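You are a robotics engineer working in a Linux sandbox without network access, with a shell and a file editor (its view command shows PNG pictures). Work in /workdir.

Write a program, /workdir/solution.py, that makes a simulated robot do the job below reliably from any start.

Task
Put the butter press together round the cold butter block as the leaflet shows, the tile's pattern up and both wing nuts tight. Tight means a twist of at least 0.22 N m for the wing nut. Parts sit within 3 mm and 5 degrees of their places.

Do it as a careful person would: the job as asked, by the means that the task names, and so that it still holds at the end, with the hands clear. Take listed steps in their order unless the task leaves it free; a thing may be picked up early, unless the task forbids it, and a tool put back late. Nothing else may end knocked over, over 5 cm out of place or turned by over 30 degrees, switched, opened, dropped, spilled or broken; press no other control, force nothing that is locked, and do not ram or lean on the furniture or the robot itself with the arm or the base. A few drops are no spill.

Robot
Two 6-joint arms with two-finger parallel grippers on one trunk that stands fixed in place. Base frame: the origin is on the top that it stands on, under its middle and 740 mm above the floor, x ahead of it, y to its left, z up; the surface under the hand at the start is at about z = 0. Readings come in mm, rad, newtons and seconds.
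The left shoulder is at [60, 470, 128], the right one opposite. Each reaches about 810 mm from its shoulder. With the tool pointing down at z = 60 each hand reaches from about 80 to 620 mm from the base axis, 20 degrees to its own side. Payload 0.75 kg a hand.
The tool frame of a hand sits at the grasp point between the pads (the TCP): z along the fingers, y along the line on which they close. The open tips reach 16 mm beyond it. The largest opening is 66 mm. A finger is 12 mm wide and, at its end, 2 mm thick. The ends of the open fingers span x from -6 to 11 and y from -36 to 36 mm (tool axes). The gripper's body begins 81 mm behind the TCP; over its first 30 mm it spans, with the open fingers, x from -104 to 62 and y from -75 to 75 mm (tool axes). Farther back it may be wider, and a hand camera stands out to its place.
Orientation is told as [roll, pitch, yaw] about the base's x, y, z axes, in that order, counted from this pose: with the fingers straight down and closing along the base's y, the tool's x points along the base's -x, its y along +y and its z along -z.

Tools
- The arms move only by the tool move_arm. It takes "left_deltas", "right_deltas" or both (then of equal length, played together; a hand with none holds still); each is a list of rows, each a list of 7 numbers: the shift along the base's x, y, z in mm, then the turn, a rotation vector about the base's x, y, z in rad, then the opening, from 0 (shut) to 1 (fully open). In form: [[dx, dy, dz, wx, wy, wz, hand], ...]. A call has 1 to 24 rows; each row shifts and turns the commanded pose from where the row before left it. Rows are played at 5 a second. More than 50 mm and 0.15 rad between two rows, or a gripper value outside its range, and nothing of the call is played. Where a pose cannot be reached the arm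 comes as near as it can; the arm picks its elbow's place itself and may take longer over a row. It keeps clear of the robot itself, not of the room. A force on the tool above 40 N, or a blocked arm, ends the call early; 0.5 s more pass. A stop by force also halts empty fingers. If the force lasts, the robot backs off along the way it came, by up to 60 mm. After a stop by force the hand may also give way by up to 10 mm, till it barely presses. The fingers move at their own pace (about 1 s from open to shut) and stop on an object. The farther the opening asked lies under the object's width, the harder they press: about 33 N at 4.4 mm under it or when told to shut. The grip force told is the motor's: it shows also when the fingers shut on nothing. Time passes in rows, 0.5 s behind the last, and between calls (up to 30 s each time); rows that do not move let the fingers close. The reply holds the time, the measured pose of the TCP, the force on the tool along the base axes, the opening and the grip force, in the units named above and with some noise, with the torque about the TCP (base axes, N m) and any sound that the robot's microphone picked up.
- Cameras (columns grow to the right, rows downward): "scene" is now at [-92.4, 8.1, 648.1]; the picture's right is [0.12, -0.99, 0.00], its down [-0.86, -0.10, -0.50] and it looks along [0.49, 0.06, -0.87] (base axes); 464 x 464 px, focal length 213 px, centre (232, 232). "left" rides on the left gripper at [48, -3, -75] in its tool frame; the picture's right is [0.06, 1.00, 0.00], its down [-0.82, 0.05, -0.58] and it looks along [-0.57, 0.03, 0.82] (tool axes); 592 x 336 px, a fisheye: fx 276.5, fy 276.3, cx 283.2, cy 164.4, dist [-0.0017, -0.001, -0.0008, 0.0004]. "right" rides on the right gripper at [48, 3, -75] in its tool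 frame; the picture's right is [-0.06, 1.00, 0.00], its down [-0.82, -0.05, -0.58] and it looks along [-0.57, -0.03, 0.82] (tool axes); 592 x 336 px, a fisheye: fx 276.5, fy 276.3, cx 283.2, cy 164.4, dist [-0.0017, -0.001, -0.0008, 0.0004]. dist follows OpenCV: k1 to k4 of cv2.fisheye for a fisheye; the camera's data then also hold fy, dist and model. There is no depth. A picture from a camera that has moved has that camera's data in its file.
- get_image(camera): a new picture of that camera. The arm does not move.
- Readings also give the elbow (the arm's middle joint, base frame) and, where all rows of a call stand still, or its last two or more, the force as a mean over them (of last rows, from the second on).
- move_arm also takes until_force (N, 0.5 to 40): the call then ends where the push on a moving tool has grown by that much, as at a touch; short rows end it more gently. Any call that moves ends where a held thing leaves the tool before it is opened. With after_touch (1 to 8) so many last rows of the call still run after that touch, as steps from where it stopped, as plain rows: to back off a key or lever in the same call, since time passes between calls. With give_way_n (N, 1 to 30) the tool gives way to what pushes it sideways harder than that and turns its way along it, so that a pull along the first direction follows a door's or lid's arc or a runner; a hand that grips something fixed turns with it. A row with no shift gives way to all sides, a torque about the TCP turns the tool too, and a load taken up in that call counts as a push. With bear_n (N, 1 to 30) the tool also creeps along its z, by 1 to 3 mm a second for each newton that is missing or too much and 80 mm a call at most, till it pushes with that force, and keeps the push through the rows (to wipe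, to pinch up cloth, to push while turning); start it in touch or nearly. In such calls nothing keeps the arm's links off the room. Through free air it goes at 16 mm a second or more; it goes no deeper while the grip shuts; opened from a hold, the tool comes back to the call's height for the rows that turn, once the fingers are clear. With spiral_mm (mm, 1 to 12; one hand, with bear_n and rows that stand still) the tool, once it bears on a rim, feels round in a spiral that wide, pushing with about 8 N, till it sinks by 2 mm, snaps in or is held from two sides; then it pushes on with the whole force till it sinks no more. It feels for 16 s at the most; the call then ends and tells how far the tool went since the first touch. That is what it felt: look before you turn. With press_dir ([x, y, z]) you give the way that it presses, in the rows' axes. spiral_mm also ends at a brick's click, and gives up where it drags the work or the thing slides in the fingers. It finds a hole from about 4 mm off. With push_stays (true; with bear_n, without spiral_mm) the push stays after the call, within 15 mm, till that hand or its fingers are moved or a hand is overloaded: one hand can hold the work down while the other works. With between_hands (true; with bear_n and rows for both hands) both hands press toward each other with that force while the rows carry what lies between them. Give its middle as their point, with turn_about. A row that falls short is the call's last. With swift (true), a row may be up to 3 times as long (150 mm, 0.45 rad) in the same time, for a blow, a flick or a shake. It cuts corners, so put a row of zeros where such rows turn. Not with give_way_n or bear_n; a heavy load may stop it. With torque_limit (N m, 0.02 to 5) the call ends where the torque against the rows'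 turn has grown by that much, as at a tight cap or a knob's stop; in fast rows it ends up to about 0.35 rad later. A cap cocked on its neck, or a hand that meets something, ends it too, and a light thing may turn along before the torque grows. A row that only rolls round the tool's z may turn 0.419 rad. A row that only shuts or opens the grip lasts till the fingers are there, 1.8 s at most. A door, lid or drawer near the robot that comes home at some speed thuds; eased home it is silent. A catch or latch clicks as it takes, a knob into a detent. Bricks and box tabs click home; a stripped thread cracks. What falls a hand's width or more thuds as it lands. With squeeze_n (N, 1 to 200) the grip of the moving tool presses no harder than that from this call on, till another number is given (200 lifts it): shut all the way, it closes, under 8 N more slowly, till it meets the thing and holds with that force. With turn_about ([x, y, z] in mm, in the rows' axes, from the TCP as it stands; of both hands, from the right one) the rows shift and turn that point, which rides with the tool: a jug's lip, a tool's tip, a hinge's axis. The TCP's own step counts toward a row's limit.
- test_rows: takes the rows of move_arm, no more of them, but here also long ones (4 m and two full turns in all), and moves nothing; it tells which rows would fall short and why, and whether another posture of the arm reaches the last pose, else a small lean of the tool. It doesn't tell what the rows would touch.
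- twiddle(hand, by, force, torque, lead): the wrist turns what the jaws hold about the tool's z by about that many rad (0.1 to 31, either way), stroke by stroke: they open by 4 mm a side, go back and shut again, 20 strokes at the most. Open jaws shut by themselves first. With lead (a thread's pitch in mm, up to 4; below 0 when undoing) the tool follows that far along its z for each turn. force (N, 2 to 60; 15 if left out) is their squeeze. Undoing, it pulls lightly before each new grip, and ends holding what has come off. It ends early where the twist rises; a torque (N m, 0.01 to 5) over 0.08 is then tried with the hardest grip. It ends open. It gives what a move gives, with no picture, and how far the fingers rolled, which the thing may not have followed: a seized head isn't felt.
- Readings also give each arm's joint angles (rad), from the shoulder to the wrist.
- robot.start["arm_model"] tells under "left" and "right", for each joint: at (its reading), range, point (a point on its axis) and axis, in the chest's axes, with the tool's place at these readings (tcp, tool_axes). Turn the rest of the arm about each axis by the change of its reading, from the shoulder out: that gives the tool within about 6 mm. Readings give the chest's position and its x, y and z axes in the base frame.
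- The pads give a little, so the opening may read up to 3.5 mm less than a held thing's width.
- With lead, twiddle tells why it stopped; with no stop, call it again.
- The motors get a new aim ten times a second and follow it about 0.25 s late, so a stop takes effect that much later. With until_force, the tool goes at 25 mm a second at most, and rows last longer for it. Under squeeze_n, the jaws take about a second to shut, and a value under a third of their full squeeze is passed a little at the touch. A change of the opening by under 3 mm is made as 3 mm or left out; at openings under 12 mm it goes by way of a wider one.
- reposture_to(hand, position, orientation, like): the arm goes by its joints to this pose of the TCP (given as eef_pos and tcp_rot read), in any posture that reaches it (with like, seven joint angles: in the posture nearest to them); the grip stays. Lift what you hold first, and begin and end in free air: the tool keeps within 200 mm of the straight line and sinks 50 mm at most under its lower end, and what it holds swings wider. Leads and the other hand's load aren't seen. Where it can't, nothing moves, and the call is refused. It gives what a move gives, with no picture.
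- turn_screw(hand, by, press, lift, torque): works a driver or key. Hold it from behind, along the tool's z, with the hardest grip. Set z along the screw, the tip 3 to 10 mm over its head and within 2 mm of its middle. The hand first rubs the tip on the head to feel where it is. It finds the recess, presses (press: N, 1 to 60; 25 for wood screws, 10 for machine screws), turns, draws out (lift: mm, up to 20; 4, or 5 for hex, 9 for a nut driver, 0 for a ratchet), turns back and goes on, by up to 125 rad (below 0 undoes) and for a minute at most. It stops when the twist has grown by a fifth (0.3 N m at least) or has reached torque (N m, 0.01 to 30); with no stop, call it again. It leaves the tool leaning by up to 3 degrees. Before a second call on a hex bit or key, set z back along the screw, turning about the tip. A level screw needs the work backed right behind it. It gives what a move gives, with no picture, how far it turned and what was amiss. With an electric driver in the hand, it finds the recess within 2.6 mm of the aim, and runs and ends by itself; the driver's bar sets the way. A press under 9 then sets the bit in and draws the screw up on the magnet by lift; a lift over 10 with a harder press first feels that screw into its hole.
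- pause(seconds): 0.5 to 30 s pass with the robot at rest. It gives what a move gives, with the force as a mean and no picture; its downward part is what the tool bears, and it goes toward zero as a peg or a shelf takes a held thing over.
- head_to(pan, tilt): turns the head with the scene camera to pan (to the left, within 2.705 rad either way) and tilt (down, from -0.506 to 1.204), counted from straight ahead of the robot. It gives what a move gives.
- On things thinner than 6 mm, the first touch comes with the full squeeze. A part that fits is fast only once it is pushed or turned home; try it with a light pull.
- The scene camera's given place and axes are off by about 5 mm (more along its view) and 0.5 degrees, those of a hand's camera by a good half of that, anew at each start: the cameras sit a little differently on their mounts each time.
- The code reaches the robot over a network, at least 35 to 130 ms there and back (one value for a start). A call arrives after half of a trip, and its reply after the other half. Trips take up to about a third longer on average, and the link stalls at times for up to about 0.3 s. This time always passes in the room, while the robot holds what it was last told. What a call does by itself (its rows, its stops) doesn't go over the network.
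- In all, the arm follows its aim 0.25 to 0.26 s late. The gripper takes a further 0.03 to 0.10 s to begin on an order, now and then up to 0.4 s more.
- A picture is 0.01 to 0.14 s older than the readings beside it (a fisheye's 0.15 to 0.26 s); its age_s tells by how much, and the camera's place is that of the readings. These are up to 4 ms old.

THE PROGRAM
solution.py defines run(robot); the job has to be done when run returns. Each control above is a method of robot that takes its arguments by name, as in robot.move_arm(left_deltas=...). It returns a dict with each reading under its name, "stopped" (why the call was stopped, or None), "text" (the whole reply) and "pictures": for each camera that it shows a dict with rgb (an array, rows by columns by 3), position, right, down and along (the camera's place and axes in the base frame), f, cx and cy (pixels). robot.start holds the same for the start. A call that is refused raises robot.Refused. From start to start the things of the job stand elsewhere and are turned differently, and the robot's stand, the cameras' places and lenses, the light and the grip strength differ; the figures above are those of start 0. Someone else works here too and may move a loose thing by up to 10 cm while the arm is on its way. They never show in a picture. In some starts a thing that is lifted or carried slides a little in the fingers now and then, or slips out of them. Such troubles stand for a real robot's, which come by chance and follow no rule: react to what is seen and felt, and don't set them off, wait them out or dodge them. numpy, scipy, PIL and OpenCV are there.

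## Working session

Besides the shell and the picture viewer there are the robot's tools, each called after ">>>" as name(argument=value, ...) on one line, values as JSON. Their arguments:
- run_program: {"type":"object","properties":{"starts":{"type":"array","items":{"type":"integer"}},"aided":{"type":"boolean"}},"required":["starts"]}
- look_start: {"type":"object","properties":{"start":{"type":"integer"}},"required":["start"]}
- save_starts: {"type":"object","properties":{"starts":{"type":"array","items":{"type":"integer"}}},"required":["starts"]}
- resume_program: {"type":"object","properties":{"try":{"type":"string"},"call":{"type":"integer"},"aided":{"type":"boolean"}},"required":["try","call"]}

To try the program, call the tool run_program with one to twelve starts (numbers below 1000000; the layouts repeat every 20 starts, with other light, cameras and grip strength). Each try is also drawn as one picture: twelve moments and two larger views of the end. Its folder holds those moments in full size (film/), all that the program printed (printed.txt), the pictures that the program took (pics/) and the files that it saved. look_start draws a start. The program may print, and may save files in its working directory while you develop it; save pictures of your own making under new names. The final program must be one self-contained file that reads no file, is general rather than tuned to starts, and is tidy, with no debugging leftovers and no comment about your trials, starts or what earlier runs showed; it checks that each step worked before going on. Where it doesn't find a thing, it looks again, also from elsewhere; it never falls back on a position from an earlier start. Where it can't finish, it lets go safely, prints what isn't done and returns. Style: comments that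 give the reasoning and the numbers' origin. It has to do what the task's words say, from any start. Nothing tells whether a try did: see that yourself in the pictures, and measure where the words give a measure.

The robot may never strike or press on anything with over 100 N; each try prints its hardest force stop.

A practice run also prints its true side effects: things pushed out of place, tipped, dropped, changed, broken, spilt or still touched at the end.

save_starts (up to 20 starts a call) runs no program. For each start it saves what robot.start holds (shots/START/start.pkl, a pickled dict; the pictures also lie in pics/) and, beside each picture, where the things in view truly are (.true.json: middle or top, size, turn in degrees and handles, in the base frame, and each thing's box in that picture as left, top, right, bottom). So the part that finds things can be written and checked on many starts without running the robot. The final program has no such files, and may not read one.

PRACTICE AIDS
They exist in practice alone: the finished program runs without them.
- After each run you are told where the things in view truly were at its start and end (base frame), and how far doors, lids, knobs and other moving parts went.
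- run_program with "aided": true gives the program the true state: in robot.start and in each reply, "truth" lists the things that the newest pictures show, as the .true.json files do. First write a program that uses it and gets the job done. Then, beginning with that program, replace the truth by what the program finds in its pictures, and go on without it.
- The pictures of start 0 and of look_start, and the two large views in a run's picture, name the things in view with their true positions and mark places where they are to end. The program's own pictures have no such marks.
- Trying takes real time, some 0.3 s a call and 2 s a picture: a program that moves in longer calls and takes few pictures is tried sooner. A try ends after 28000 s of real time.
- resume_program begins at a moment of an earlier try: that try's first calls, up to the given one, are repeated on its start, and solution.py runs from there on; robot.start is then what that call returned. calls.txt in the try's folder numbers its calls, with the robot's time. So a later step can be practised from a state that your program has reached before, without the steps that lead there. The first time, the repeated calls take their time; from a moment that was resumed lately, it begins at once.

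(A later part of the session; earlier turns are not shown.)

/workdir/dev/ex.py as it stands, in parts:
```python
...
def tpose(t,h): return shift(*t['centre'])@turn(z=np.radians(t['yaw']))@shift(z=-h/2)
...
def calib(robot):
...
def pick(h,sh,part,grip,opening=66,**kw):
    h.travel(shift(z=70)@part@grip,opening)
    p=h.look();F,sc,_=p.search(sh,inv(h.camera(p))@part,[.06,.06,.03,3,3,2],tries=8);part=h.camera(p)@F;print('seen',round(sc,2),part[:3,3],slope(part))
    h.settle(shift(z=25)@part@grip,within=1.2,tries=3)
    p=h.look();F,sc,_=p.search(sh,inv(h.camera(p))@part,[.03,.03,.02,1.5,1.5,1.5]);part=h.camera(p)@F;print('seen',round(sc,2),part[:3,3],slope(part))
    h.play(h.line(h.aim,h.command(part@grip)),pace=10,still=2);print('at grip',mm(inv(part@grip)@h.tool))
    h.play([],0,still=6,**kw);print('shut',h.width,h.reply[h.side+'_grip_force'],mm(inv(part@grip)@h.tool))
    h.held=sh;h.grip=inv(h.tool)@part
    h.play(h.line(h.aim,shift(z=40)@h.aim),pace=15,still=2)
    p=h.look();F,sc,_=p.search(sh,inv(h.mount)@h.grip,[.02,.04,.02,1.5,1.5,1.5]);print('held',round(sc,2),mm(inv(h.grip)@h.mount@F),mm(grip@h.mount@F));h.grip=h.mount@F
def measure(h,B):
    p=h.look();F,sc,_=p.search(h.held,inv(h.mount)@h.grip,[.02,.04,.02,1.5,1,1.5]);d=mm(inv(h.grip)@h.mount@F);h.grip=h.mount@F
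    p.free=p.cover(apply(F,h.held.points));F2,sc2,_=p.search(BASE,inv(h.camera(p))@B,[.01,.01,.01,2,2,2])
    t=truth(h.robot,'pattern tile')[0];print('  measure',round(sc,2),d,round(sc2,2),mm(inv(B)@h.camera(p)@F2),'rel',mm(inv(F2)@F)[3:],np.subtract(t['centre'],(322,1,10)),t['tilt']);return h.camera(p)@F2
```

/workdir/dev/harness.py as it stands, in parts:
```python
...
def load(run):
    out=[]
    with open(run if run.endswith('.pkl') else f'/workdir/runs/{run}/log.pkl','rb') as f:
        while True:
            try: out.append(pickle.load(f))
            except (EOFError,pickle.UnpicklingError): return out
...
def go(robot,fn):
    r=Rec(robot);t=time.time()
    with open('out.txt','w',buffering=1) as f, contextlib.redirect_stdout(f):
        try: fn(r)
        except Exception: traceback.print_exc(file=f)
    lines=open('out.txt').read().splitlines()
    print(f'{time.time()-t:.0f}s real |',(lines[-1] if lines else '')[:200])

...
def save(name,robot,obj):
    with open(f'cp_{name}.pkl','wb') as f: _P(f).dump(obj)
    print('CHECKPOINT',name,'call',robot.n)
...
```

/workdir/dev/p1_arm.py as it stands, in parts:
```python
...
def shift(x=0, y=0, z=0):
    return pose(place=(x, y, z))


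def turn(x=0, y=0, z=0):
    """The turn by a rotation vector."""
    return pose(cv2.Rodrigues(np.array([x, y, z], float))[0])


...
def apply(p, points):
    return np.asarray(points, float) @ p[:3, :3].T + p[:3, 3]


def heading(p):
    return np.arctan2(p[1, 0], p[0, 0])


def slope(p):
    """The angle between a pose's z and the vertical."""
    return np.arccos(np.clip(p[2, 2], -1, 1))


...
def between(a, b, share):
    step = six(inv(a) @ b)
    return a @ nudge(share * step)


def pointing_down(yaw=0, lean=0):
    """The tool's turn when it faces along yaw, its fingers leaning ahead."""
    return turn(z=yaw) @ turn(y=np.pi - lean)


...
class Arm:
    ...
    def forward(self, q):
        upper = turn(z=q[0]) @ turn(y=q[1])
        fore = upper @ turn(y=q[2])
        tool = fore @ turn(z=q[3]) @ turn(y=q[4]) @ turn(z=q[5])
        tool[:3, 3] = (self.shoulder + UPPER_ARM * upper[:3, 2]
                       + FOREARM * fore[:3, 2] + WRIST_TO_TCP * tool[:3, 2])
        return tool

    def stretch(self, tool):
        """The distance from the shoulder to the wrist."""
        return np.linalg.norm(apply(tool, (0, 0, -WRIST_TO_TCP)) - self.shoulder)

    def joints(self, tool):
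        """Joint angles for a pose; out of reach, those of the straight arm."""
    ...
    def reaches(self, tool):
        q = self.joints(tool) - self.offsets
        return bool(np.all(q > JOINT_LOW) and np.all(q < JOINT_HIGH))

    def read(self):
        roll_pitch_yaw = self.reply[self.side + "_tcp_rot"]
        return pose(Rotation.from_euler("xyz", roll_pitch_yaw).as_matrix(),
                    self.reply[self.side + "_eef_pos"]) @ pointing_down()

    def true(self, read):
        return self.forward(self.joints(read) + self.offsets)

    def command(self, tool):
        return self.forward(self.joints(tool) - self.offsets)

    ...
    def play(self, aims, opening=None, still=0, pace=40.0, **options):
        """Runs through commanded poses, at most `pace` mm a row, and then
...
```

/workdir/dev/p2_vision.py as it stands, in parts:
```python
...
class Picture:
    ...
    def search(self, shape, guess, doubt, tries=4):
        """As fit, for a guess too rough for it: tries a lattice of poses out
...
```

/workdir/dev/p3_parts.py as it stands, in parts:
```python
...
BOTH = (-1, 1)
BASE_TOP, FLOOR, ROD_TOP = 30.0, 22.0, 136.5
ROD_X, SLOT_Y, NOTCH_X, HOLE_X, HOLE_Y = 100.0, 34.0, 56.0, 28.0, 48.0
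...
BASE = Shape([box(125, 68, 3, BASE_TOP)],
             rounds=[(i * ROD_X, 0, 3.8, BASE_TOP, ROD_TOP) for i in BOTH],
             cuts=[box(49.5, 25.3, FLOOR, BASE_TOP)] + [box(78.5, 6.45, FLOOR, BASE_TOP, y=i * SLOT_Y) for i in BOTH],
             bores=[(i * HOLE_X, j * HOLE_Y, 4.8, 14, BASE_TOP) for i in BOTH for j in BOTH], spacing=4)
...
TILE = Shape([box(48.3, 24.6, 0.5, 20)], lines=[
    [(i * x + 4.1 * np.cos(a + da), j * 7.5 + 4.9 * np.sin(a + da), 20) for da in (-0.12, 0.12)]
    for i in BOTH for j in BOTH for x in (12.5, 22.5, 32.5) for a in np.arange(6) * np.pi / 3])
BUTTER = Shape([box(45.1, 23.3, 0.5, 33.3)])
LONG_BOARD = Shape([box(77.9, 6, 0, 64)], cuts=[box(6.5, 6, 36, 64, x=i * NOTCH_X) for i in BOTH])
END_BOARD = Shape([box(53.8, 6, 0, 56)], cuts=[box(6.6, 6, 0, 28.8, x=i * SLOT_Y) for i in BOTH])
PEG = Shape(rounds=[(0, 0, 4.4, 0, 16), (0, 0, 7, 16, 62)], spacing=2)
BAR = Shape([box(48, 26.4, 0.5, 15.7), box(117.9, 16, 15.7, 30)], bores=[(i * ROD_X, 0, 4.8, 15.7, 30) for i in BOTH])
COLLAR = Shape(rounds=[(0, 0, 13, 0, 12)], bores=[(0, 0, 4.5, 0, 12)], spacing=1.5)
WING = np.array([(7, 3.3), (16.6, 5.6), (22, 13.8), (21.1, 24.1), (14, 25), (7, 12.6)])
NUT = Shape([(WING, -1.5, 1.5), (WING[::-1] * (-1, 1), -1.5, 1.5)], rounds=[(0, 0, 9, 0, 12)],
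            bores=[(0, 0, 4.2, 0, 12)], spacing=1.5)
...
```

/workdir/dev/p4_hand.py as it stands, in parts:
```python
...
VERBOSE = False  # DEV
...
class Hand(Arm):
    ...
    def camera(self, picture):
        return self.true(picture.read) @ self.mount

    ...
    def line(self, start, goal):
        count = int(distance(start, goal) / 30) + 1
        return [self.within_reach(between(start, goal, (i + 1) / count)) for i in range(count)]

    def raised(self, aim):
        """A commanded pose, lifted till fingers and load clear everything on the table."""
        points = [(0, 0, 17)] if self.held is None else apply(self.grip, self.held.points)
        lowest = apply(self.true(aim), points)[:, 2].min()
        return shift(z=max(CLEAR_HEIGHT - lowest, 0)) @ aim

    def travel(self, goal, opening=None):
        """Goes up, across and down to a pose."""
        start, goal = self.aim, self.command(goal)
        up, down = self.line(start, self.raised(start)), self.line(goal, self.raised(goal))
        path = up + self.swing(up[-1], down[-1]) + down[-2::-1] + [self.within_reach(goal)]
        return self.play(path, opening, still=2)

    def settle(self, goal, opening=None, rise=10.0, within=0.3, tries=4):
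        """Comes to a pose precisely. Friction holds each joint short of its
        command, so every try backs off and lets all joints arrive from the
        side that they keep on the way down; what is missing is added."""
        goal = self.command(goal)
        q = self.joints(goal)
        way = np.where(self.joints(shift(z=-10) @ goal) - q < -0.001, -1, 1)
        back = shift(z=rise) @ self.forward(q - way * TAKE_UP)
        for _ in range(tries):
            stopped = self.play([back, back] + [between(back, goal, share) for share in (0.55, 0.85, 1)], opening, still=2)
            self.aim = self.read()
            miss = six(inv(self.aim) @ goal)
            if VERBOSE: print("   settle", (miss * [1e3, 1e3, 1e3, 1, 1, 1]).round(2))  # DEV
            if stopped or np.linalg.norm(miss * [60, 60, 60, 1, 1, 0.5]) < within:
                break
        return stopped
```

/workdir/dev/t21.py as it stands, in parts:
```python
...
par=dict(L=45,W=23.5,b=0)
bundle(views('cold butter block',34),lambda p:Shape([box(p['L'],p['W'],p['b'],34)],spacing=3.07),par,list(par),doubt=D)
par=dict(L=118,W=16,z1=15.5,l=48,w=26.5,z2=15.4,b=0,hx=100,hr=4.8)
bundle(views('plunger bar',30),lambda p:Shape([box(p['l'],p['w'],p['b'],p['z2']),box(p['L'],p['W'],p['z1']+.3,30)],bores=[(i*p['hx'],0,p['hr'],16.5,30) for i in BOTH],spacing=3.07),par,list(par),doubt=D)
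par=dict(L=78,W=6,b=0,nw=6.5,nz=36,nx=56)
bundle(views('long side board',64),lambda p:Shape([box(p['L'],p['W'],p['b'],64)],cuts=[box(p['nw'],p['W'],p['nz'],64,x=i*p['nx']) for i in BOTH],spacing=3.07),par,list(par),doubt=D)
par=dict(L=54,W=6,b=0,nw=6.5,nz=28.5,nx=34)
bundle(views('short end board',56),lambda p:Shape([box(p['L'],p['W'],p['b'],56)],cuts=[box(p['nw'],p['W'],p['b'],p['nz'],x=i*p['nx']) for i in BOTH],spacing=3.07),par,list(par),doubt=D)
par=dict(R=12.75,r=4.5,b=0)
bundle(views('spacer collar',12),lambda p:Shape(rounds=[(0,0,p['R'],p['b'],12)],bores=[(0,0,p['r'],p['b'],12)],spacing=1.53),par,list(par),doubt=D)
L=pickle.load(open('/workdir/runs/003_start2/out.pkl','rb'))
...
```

View /workdir/v/a.png

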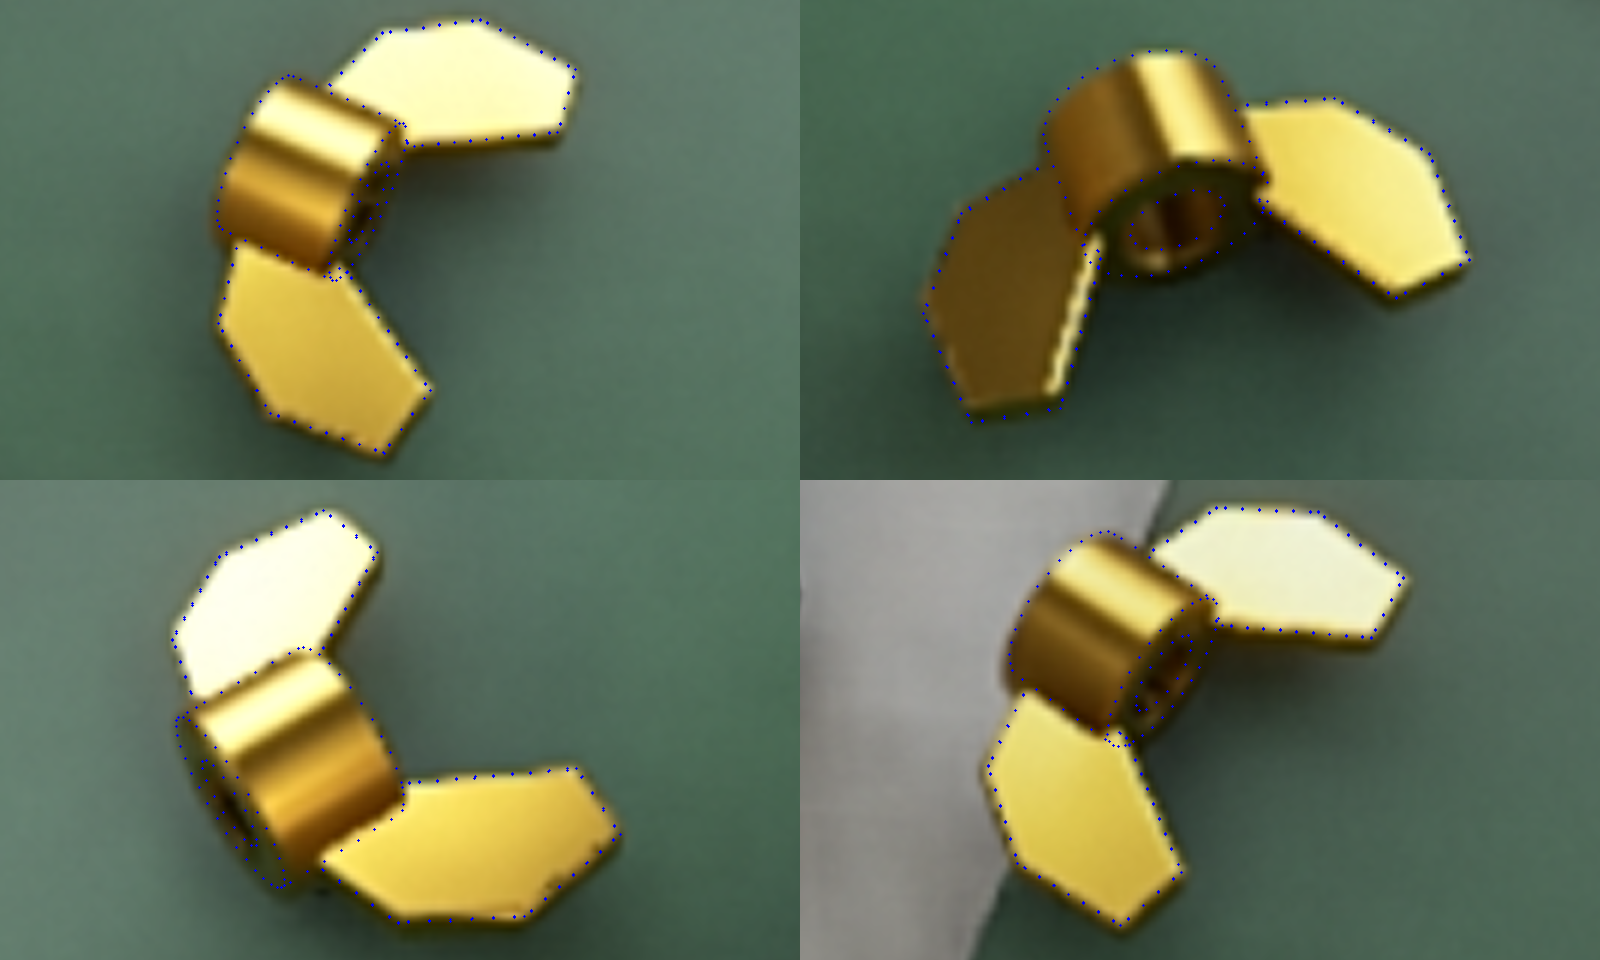

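```bash
cd /workdir; python3 - <<'E'
s=open('dev/p3_parts.py').read()
s=s.replace("[(7, 3.3), (16.6, 5.6), (22, 13.8), (21.1, 24.1), (14, 25), (7, 12.6)]","[(7, 2.6), (16.6, 5.3), (22, 13.4), (21, 24), (14, 25), (7, 13)]").replace("rounds=[(0, 0, 9, 0, 12)]","rounds=[(0, 0, 8.6, 0, 12)]")
open('dev/p3_parts.py','w').write(s)
s=open('dev/p4_hand.py').read()
s=s[:s.index('    def settle(')]+'''    def settle(self, goal, opening=None, rise=10.0, within=0.3, tries=4):
        """Comes to a pose precisely. Friction holds each joint short of its
        command, so every try backs off and lets all joints arrive from the
        side that they keep on the way down; what is missing is added. Arrivals
        scatter by about 0.5 mm, so a small miss is only half believed."""
        goal = self.command(goal)
        q = self.joints(goal)
        way = np.where(self.joints(shift(z=-10) @ goal) - q < -0.001, -1, 1)
        back = shift(z=rise) @ self.forward(q - way * TAKE_UP)
        foot = shift(z=17) if self.held is None else self.grip @ shift(z=self.held.foot)
        for _ in range(tries):
            stopped = self.play([back, back] + [between(back, goal, share) for share in (0.55, 0.85, 1)], opening, still=2)
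            miss = six(inv(goal @ foot) @ self.read() @ foot)
            size = np.linalg.norm(miss * [30, 30, 60, 1, 1, 0.3])
            self.aim = between(goal, self.read(), 1 if stopped or size > 2 else 0.5)
            if VERBOSE: print("   settle", (miss * [1e3, 1e3, 1e3, 1, 1, 1]).round(2))  # DEV
            if stopped or size < within:
                break
        return stopped

    def slide(self, step, opening=None, pace=10.0, still=2, **options):
        """Shifts the command by a step in the robot's axes."""
        return self.play(self.line(self.aim, shift(*step) @ self.aim), opening, still, pace, **options)
'''
s=s.replace("apply(self.grip, self.held.points)","apply(self.grip, self.held.shape.points)")
open('dev/p4_hand.py','w').write(s)
E
cat > dev/p6_job.py <<'E'
from p4_hand import *  # DEV
from types import SimpleNamespace  # DEV
import harness  # DEV
np.set_printoptions(precision=2, suppress=True, linewidth=170)  # DEV
def mm(p): return (six(p) * [1e3, 1e3, 1e3, 1, 1, 1]).round(1)  # DEV
def log(*a): print(*a)  # DEV


def tips(x=0, y=0, z=0, yaw=0, lean=0):
    """The tool's pose with the middle of its fingertips at a point."""
    return shift(x, y, z) @ pointing_down(yaw, lean) @ shift(x=-4, z=-17)


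class Kind:
    def __init__(self, name, shape, side, grip, width, opening, seats, entry, foot=0, turns=2, squeeze=200):
        self.name, self.shape, self.side, self.grip, self.width, self.opening = name, shape, side, grip, width, opening
        self.seats, self.entry, self.foot, self.turns, self.squeeze = seats, entry, foot, turns, squeeze


ACROSS = turn(z=np.pi / 2)
KINDS = {
    "tile": Kind("pattern tile", TILE, "right", tips(z=10.5, lean=0.19), 50, 66, [shift(z=FLOOR)], 8),
    "butter": Kind("cold butter block", BUTTER, "right", tips(z=14, lean=0.1), 48, 66, [shift(z=42)], 0, squeeze=6),
    "long": Kind("long side board", LONG_BOARD, "left", tips(z=53), 12, 30, [shift(0, i * SLOT_Y, FLOOR) for i in BOTH], 8),
    "end": Kind("short end board", END_BOARD, "left", tips(z=46), 12, 30, [shift(i * NOTCH_X, 0, BASE_TOP) @ ACROSS for i in BOTH], 56),
    "peg": Kind("red peg", PEG, "left", tips(z=50), 14, 30, [shift(i * HOLE_X, j * HOLE_Y, 14) for j in BOTH for i in BOTH], 16, turns=8),
    "bar": Kind("plunger bar", BAR, "right", tips(z=18.5), 32, 54, [shift(z=76)], 45, foot=15.7),
    "collar": Kind("spacer collar", COLLAR, "right", tips(z=3), 26, 46, [shift(i * ROD_X, 0, 106) for i in BOTH], 30.5, turns=8),
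    "nut": Kind("wing nut", NUT, "right", tips(x=-2, z=3), 18, 40, [shift(i * ROD_X, 0, 118) for i in BOTH], 18.5),
}


class Job:
    def __init__(self, robot):
        self.robot = robot
        self.hands = {side: Hand(robot, side) for side in ("right", "left")}
        self.base, self.loose, self.placed = None, [], []

    def park(self, hand):
        hand.travel(shift(260, 450 * np.sign(hand.shoulder[1]), 260) @ pointing_down())

    def strain(self, hand, tool):
        """How awkward a pose is for an arm."""
        q = hand.joints(tool)
        return 100 * (not hand.reaches(tool)) + max(hand.stretch(tool) - 560, 0) / 10 + 0.3 * q[5] ** 2 + q[3] ** 2

    def look(self, hand):
        picture = hand.look()
        picture.camera = hand.camera(picture)
        return picture

    def sight(self, hand, picture, shape, place, doubt, tries=4, but=None):
        """Fits a shape in a picture, near a pose in the room."""
        seen = inv(picture.camera)
        picture.others = [(part.kind.shape, seen @ self.base @ part.seat) for part in self.placed if part is not but]
        if hand.held is not None and shape is not hand.held.shape:
            picture.others.append((hand.held.shape, inv(hand.mount) @ hand.grip))
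        found, score, told = picture.search(shape, seen @ place, doubt, tries)
        return picture.camera @ found, score

    def pick(self, hand, part):
        kind = part.kind
        part.place = min((part.place @ turn(z=2 * np.pi * i / kind.turns) for i in range(kind.turns)),
                         key=lambda place: self.strain(hand, place @ kind.grip))
        hand.travel(shift(z=60) @ part.place @ kind.grip, FULL_OPENING)
        old = part.place
        part.place, score = self.sight(hand, self.look(hand), kind.shape, part.place, [0.05, 0.05, 0.03, 3, 3, 2], 8)
        log(" far", round(score, 2), mm(inv(old) @ part.place), round(slope(part.place), 3))
        hand.settle(shift(z=22) @ part.place @ kind.grip, kind.opening, within=1.5, tries=3)
        old = part.place
        part.place, score = self.sight(hand, self.look(hand), kind.shape, part.place, [0.02, 0.02, 0.02, 1.5, 1.5, 1.5])
        log(" near", round(score, 2), mm(inv(old) @ part.place), round(slope(part.place), 3))
        hand.play(hand.line(hand.aim, hand.command(part.place @ kind.grip)), pace=8, still=2)
        log(" at grip", mm(inv(part.place @ kind.grip) @ hand.tool))
        hand.play([], 0, still=8, squeeze_n=kind.squeeze)
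        log(" shut", hand.width, hand.reply[hand.side + "_grip_force"], mm(inv(part.place @ kind.grip) @ hand.tool))
        hand.held, hand.grip = kind, inv(hand.tool) @ part.place
        stopped = hand.slide((0, 0, 45), pace=8)
        log(" lifted", stopped, hand.width, hand.force)
        self.check_grip(hand, self.look(hand))

    def check_grip(self, hand, picture):
        picture.others = []
        found, score, _ = picture.search(hand.held.shape, inv(hand.mount) @ hand.grip, [0.015, 0.04, 0.015, 1.5, 0.7, 1.5])
        log(" held", round(score, 2), mm(inv(hand.grip) @ hand.mount @ found), mm(hand.held.grip @ hand.mount @ found))
        hand.grip = hand.mount @ found

    def measure(self, hand):
        picture = self.look(hand)
        if hand.held:
            self.check_grip(hand, picture)
        base, score = self.sight(hand, picture, BASE, self.base, [0.008, 0.008, 0.008, 2, 2, 1.5])
        log(" base", round(score, 2), mm(inv(self.base) @ base))
        if score > 0.5:
            self.base = base
        return picture

    def over(self, hand, seat):
        """The load's pose, counted from its seat."""
        return inv(self.base @ seat) @ hand.tool @ hand.grip

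    def put(self, hand, part, seat):
        kind = part.kind
        foot = shift(z=kind.foot)
        seat = min((seat @ turn(z=2 * np.pi * i / kind.turns) for i in range(kind.turns)),
                   key=lambda place: self.strain(hand, self.base @ place @ inv(hand.grip)))
        at = lambda rise: self.base @ seat @ shift(z=rise) @ inv(hand.grip)
        hand.travel(at(kind.entry + 30))
        self.measure(hand)
        for attempt in range(30):
            if attempt % 5 == 0:
                hand.settle(at(kind.entry + 6), within=1.2, tries=3)
                self.measure(hand)
            hand.settle(at(kind.entry + 3), within=0.8, tries=2)
            before, force = self.over(hand, seat), hand.force
            step = before[2, 3] - kind.entry + (6 if kind.entry else 1)
            hand.slide((0, 0, -step), pace=3)
            after = self.over(hand, seat)
            log(" peck", mm(before), mm(after), hand.force - force)
            if after[2, 3] < kind.entry - 3.2 or not kind.entry:
                break
            hand.slide((0, 0, step), still=0)
        for _ in range(12):
            missing = self.over(hand, seat)[2, 3]
            if missing < 1 or (hand.force - force)[2] > 12:
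                break
            hand.slide((0, 0, -min(missing + 0.5, 10)), pace=4)
            log(" down", mm(self.over(hand, seat)), hand.force - force)
        hand.play([], min(kind.width + 6, FULL_OPENING), still=5)
        hand.held = None
        hand.slide((0, 0, 12), pace=4, still=0)
        hand.slide((0, 0, 30), FULL_OPENING)
        part.seat = seat
        self.placed.append(part)
        picture = self.measure(hand)
        found, score = self.sight(hand, picture, kind.shape, self.base @ seat, [0.02, 0.02, 0.02, 1.5, 1.5, 3], but=part)
        log(" placed", round(score, 2), mm(inv(self.base @ seat) @ found))

    def fit_part(self, key, index=0):
        kind = KINDS[key]
        hand = self.hands[kind.side]
        part = next(part for part in self.loose if part.kind.name == kind.name)
        part.kind = kind
        log("==", key, index, "call", self.robot.n)
        self.pick(hand, part)
        self.loose.remove(part)
        self.put(hand, part, kind.seats[index])

    def slide_base(self, hand, goal):
        grip = tips(z=24.5, lean=0.19)
        flip = min((turn(z=a) for a in (0, np.pi)), key=lambda f: sum(self.strain(hand, b @ f @ grip) for b in (self.base, goal)))
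        grip = flip @ grip
        hand.travel(shift(z=45) @ self.base @ grip, 62)
        self.measure(hand)
        hand.settle(shift(z=14) @ self.base @ grip, within=1, tries=3)
        hand.play([hand.command(self.base @ grip)], pace=5, still=2)
        log(" at grip", mm(inv(self.base @ grip) @ hand.tool))
        hand.play([], 0, still=6, squeeze_n=200)
        log(" shut", hand.width)
        grip = inv(self.base) @ hand.tool
        hand.play([hand.command(between(self.base, goal, (i + 1) / 24) @ grip) for i in range(24)], still=2)
        log(" slid", mm(inv(goal @ grip) @ hand.tool), hand.force)
        hand.play([hand.read()], still=2)
        self.base = hand.tool @ inv(grip)
        self.base = shift(*self.base[:2, 3]) @ turn(z=heading(self.base))
        hand.play([], 62, still=4)
        hand.slide((0, 0, 45), pace=8)
        self.base, score = self.sight(hand, self.look(hand), BASE, self.base, [0.01, 0.01, 0.04, 4, 4, 2])
        log(" base now", score, mm(self.base))
E
cat > dev/aid.py <<'E'
from p6_job import *
from ex import calib,tpose,wide
HEIGHT={'pattern tile':20,'cold butter block':34,'long side board':64,'short end board':56,'red peg':62,'plunger bar':30,'spacer collar':12,'wing nut':25}
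def from_truth(job,truth):
    job.loose=[]
    for t in truth:
        for k in KINDS.values():
            if k.name==t['name']:
                P=tpose(t,HEIGHT[k.name])
                if t.get('tilt',0)>60: P=shift(*t['centre'])@turn(z=np.radians(t['yaw']))@turn(x=np.pi/2)@shift(z=-12.5)
                job.loose.append(SimpleNamespace(kind=k,place=P,seat=None))
def begin(robot):
    job=Job(robot);from_truth(job,robot.start['truth']);print(len(job.loose),'parts')
    job.hands,Bs=calib(robot);job.base=Bs['right']
    if job.base[0,0]<0: job.base=job.base@turn(z=np.pi)
    return job
E
cat > solution.py <<'E'
import sys; sys.path.insert(0,'/workdir/dev')
from aid import *
def main(robot):
    job=begin(robot);R,L=job.hands['right'],job.hands['left']
    h=R if job.base[1,3]<0 else L
    job.slide_base(h,shift(230,0)@turn(z=-.17))
    if h is L: job.park(L)
    harness.save('slid',robot,job)
    job.fit_part('tile');job.fit_part('butter');job.park(R);harness.save('butter',robot,job)
    job.fit_part('long',0);job.fit_part('long',1);harness.save('long',robot,job)
    print('done')
def run(robot): harness.go(robot,main)
E
python3 - <<'E'
import json,glob
for s in range(20):
    T={}
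    for f in glob.glob(f'/workdir/shots/{s}/pics/*.true.json'):
        d=json.load(open(f));d=d['things'] if isinstance(d,dict) and 'things' in d else d
        for t in d: T[t['name'],tuple(t['centre'])]=t
    print(s,len(T),[(t['centre'][:2],t['yaw']) for t in T.values() if 'base' in t['name']],[(t['name'].split()[-1],t['tilt']) for t in T.values() if t.get('tilt',0)>2])
E
```

```text
0 16 [([355.0, 46.0], -89.0)] [('block', 7), ('nut', 90), ('nut', 90)]
1 16 [([344.0, 46.0], -90.0)] [('block', 15), ('collar', 30), ('nut', 90), ('nut', 90)]
2 16 [([322.0, 1.0], -177.0)] [('tile', 9), ('collar', 32), ('nut', 90), ('nut', 90)]
3 16 [([319.0, 80.0], 65.0)] [('tile', 8), ('nut', 86), ('nut', 90)]
4 16 [([305.0, 109.0], 167.0)] [('tile', 5), ('block', 7), ('collar', 29), ('collar', 28), ('nut', 90), ('nut', 90)]
5 16 [([344.0, 127.0], -176.0)] [('tile', 7), ('collar', 32), ('nut', 90), ('nut', 90)]
6 16 [([321.0, -48.0], 171.0)] [('collar', 23), ('nut', 90), ('nut', 90)]
7 16 [([337.0, 67.0], 4.0)] [('block', 6), ('nut', 90), ('nut', 90)]
8 16 [([381.0, 30.0], -7.0)] [('tile', 6), ('nut', 90), ('nut', 90)]
9 16 [([328.0, -8.0], -45.0)] [('block', 7), ('collar', 31), ('nut', 90), ('nut', 117)]
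10 16 [([293.0, -37.0], -156.0)] [('collar', 27), ('nut', 90)]
11 16 [([311.0, -72.0], 178.0)] [('nut', 90), ('nut', 90)]
12 16 [([349.0, 4.0], -155.0)] [('collar', 29), ('nut', 90), ('nut', 117)]
13 16 [([365.0, -72.0], -133.0)] [('collar', 29), ('nut', 90), ('nut', 90)]
14 16 [([324.0, 63.0], -174.0)] [('tile', 5), ('collar', 29), ('nut', 90), ('nut', 90)]
15 16 [([342.0, -14.0], -77.0)] [('block', 5), ('collar', 40), ('collar', 32), ('nut', 90)]
16 16 [([312.0, -21.0], -142.0)] [('nut', 90), ('nut', 121)]
17 16 [([340.0, 10.0], 167.0)] [('nut', 90), ('nut', 90)]
18 16 [([371.0, 86.0], 146.0)] [('tile', 6), ('nut', 90), ('nut', 90)]
19 16 [([286.0, 83.0], 34.0)] [('tile', 4), ('block', 5), ('nut', 90), ('nut', 117)]
```

>>> run_program(starts=[6,11,17], aided=true)

```text
start 6: the program ran to its end; ended at 248 s after 133 calls; force stops 0; side effects: bp butter broken; picture: runs/015_start6/film.png
truly, at the start (base frame, mm): butter press base middle [321.0, -48.0, 68.0], turned 171.0 degrees; pattern tile middle [243.0, -345.0, 18.0], turned -26.0 degrees; cold butter block middle [259.0, -212.0, 25.0], turned 84.0 degrees; long side board middle [252.0, 317.0, 40.0], turned -97.0 degrees; short end board middle [379.0, 333.0, 36.0], turned -97.0 degrees; spacer collar middle [470.0, -188.0, 14.0], turned 10.0 degrees; long side board middle [310.0, 310.0, 40.0], turned -97.0 degrees; short end board middle [375.0, 207.0, 36.0], turned -97.0 degrees; spacer collar middle [496.0, -343.0, 10.0], turned -25.0 degrees; red peg middle [458.0, 355.0, 39.0], turned 83.0 degrees; red peg middle [454.0, 320.0, 39.0], turned 83.0 degrees; red peg middle [449.0, 284.0, 39.0], turned 83.0 degrees; red peg middle [445.0, 248.0, 39.0], turned 83.0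 degrees; plunger bar middle [347.0, -306.0, 23.0], turned -91.0 degrees; wing nut middle [395.0, -331.0, 17.0], turned 92.0 degrees; wing nut middle [408.0, -226.0, 17.0], turned -72.0 degrees
truly, at the end (base frame, mm): butter press base middle [288.0, -30.0, 68.0], turned 165.0 degrees; pattern tile middle [288.0, -30.0, 32.0], turned -15.0 degrees; cold butter block middle [298.0, 21.0, 45.0], turned -15.0 degrees; long side board middle [280.0, -63.0, 46.0], turned -15.0 degrees; short end board middle [379.0, 333.0, 36.0], turned -97.0 degrees; spacer collar middle [470.0, -188.0, 14.0], turned 10.0 degrees; long side board middle [290.0, 5.0, 92.0], turned -14.0 degrees; short end board middle [375.0, 207.0, 36.0], turned -97.0 degrees; spacer collar middle [496.0, -343.0, 10.0], turned -25.0 degrees; red peg middle [458.0, 355.0, 39.0], turned 83.0 degrees; red peg middle [454.0, 320.0, 39.0], turned 83.0 degrees; red peg middle [449.0, 284.0, 39.0], turned 83.0 degrees; red peg middle [445.0, 248.0, 39.0], turned 83.0 degrees; plunger bar middle [347.0, -306.0, 23.0], turned -91.0 degrees; wing nut middle [395.0, -328.0, 17.0], turned 92.0 degrees; wing nut middle [407.0, -224.0, 17.0], turned -72.0 degrees
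247s real | done

start 11: the program ran to its end; ended at 645 s after 397 calls; force stops 0; side effects: bp butter broken; picture: runs/015_start11/film.png
truly, at the start (base frame, mm): butter press base middle [311.0, -72.0, 68.0], turned 178.0 degrees; pattern tile middle [259.0, -422.0, 18.0], turned -101.0 degrees; cold butter block middle [228.0, -234.0, 25.0], turned 130.0 degrees; long side board middle [256.0, 346.0, 40.0], turned -97.0 degrees; short end board middle [383.0, 362.0, 36.0], turned -97.0 degrees; spacer collar middle [449.0, -220.0, 14.0], turned 94.0 degrees; long side board middle [314.0, 339.0, 40.0], turned -97.0 degrees; short end board middle [380.0, 236.0, 36.0], turned -97.0 degrees; spacer collar middle [462.0, -355.0, 14.0], turned 36.0 degrees; red peg middle [463.0, 385.0, 39.0], turned 83.0 degrees; red peg middle [458.0, 349.0, 39.0], turned 83.0 degrees; red peg middle [454.0, 313.0, 39.0], turned 83.0 degrees; red peg middle [449.0, 278.0, 39.0], turned 83.0 degrees; plunger bar middle [360.0, -316.0, 23.0], turned -86.0 degrees; wing nut middle [494.0, -433.0, 17.0], turned 29.0 degrees; wing nut middle [516.0, -262.0, 9.0], turned -96.0 degrees
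truly, at the end (base frame, mm): butter press base middle [297.0, -42.0, 68.0], turned 167.0 degrees; pattern tile middle [298.0, -42.0, 32.0], turned 167.0 degrees; cold butter block middle [303.0, -37.0, 55.0], turned -12.0 degrees; long side board middle [271.0, -171.0, 11.0], turned -168.0 degrees; short end board middle [383.0, 362.0, 36.0], turned -97.0 degrees; spacer collar middle [449.0, -220.0, 14.0], turned 94.0 degrees; long side board middle [307.0, 4.0, 62.0], turned -12.0 degrees; short end board middle [380.0, 236.0, 36.0], turned -97.0 degrees; spacer collar middle [462.0, -355.0, 14.0], turned 36.0 degrees; red peg middle [463.0, 385.0, 39.0], turned 83.0 degrees; red peg middle [458.0, 349.0, 39.0], turned 83.0 degrees; red peg middle [449.0, 278.0, 39.0], turned 83.0 degrees; plunger bar middle [360.0, -317.0, 23.0], turned -86.0 degrees; wing nut middle [497.0, -432.0, 16.0], turned 28.0 degrees; wing nut middle [516.0, -262.0, 9.0], turned -96.0 degrees; green parts board middle [360.0, -316.0, 4.0], turned -86.0 degrees
709s real | done

start 17: the program ran to its end; ended at 499 s after 294 calls; force stops 0; side effects: none; picture: runs/015_start17/film.png
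truly, at the start (base frame, mm): butter press base middle [340.0, 10.0, 68.0], turned 167.0 degrees; pattern tile middle [145.0, -294.0, 10.0], turned 1.0 degrees; cold butter block middle [149.0, -202.0, 17.0], turned 146.0 degrees; long side board middle [254.0, 360.0, 40.0], turned -109.0 degrees; short end board middle [382.0, 351.0, 36.0], turned -109.0 degrees; spacer collar middle [481.0, -198.0, 14.0], turned 157.0 degrees; long side board middle [309.0, 342.0, 40.0], turned -109.0 degrees; short end board middle [353.0, 228.0, 36.0], turned -109.0 degrees; red peg middle [464.0, 357.0, 39.0], turned 71.0 degrees; red peg middle [453.0, 323.0, 39.0], turned 71.0 degrees; red peg middle [441.0, 289.0, 39.0], turned 71.0 degrees; red peg middle [430.0, 255.0, 39.0], turned 71.0 degrees; plunger bar middle [316.0, -312.0, 23.0], turned 92.0 degrees; wing nut middle [466.0, -251.0, 17.0], turned 140.0 degrees; wing nut middle [519.0, -385.0, 9.0], turned -39.0 degrees; green parts board middle [339.0, 300.0, 12.0], turned -109.0 degrees
truly, at the end (base frame, mm): butter press base middle [294.0, 22.0, 68.0], turned 178.0 degrees; pattern tile middle [293.0, 21.0, 32.0], turned -2.0 degrees; cold butter block middle [248.0, 139.0, 17.0], turned 1.0 degrees; long side board middle [296.0, -12.0, 58.0], turned -2.0 degrees; short end board middle [382.0, 351.0, 36.0], turned -109.0 degrees; spacer collar middle [481.0, -198.0, 14.0], turned 157.0 degrees; long side board middle [288.0, 56.0, 58.0], turned -2.0 degrees; short end board middle [353.0, 228.0, 36.0], turned -109.0 degrees; spacer collar middle [520.0, -307.0, 10.0], turned -142.0 degrees; red peg middle [464.0, 357.0, 39.0], turned 71.0 degrees; red peg middle [453.0, 323.0, 39.0], turned 71.0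 degrees; red peg middle [441.0, 289.0, 39.0], turned 71.0 degrees; red peg middle [430.0, 255.0, 39.0], turned 71.0 degrees; plunger bar middle [316.0, -312.0, 23.0], turned 92.0 degrees; wing nut middle [466.0, -251.0, 17.0], turned 140.0 degrees; wing nut middle [519.0, -385.0, 9.0], turned -39.0 degrees
471s real | done
```

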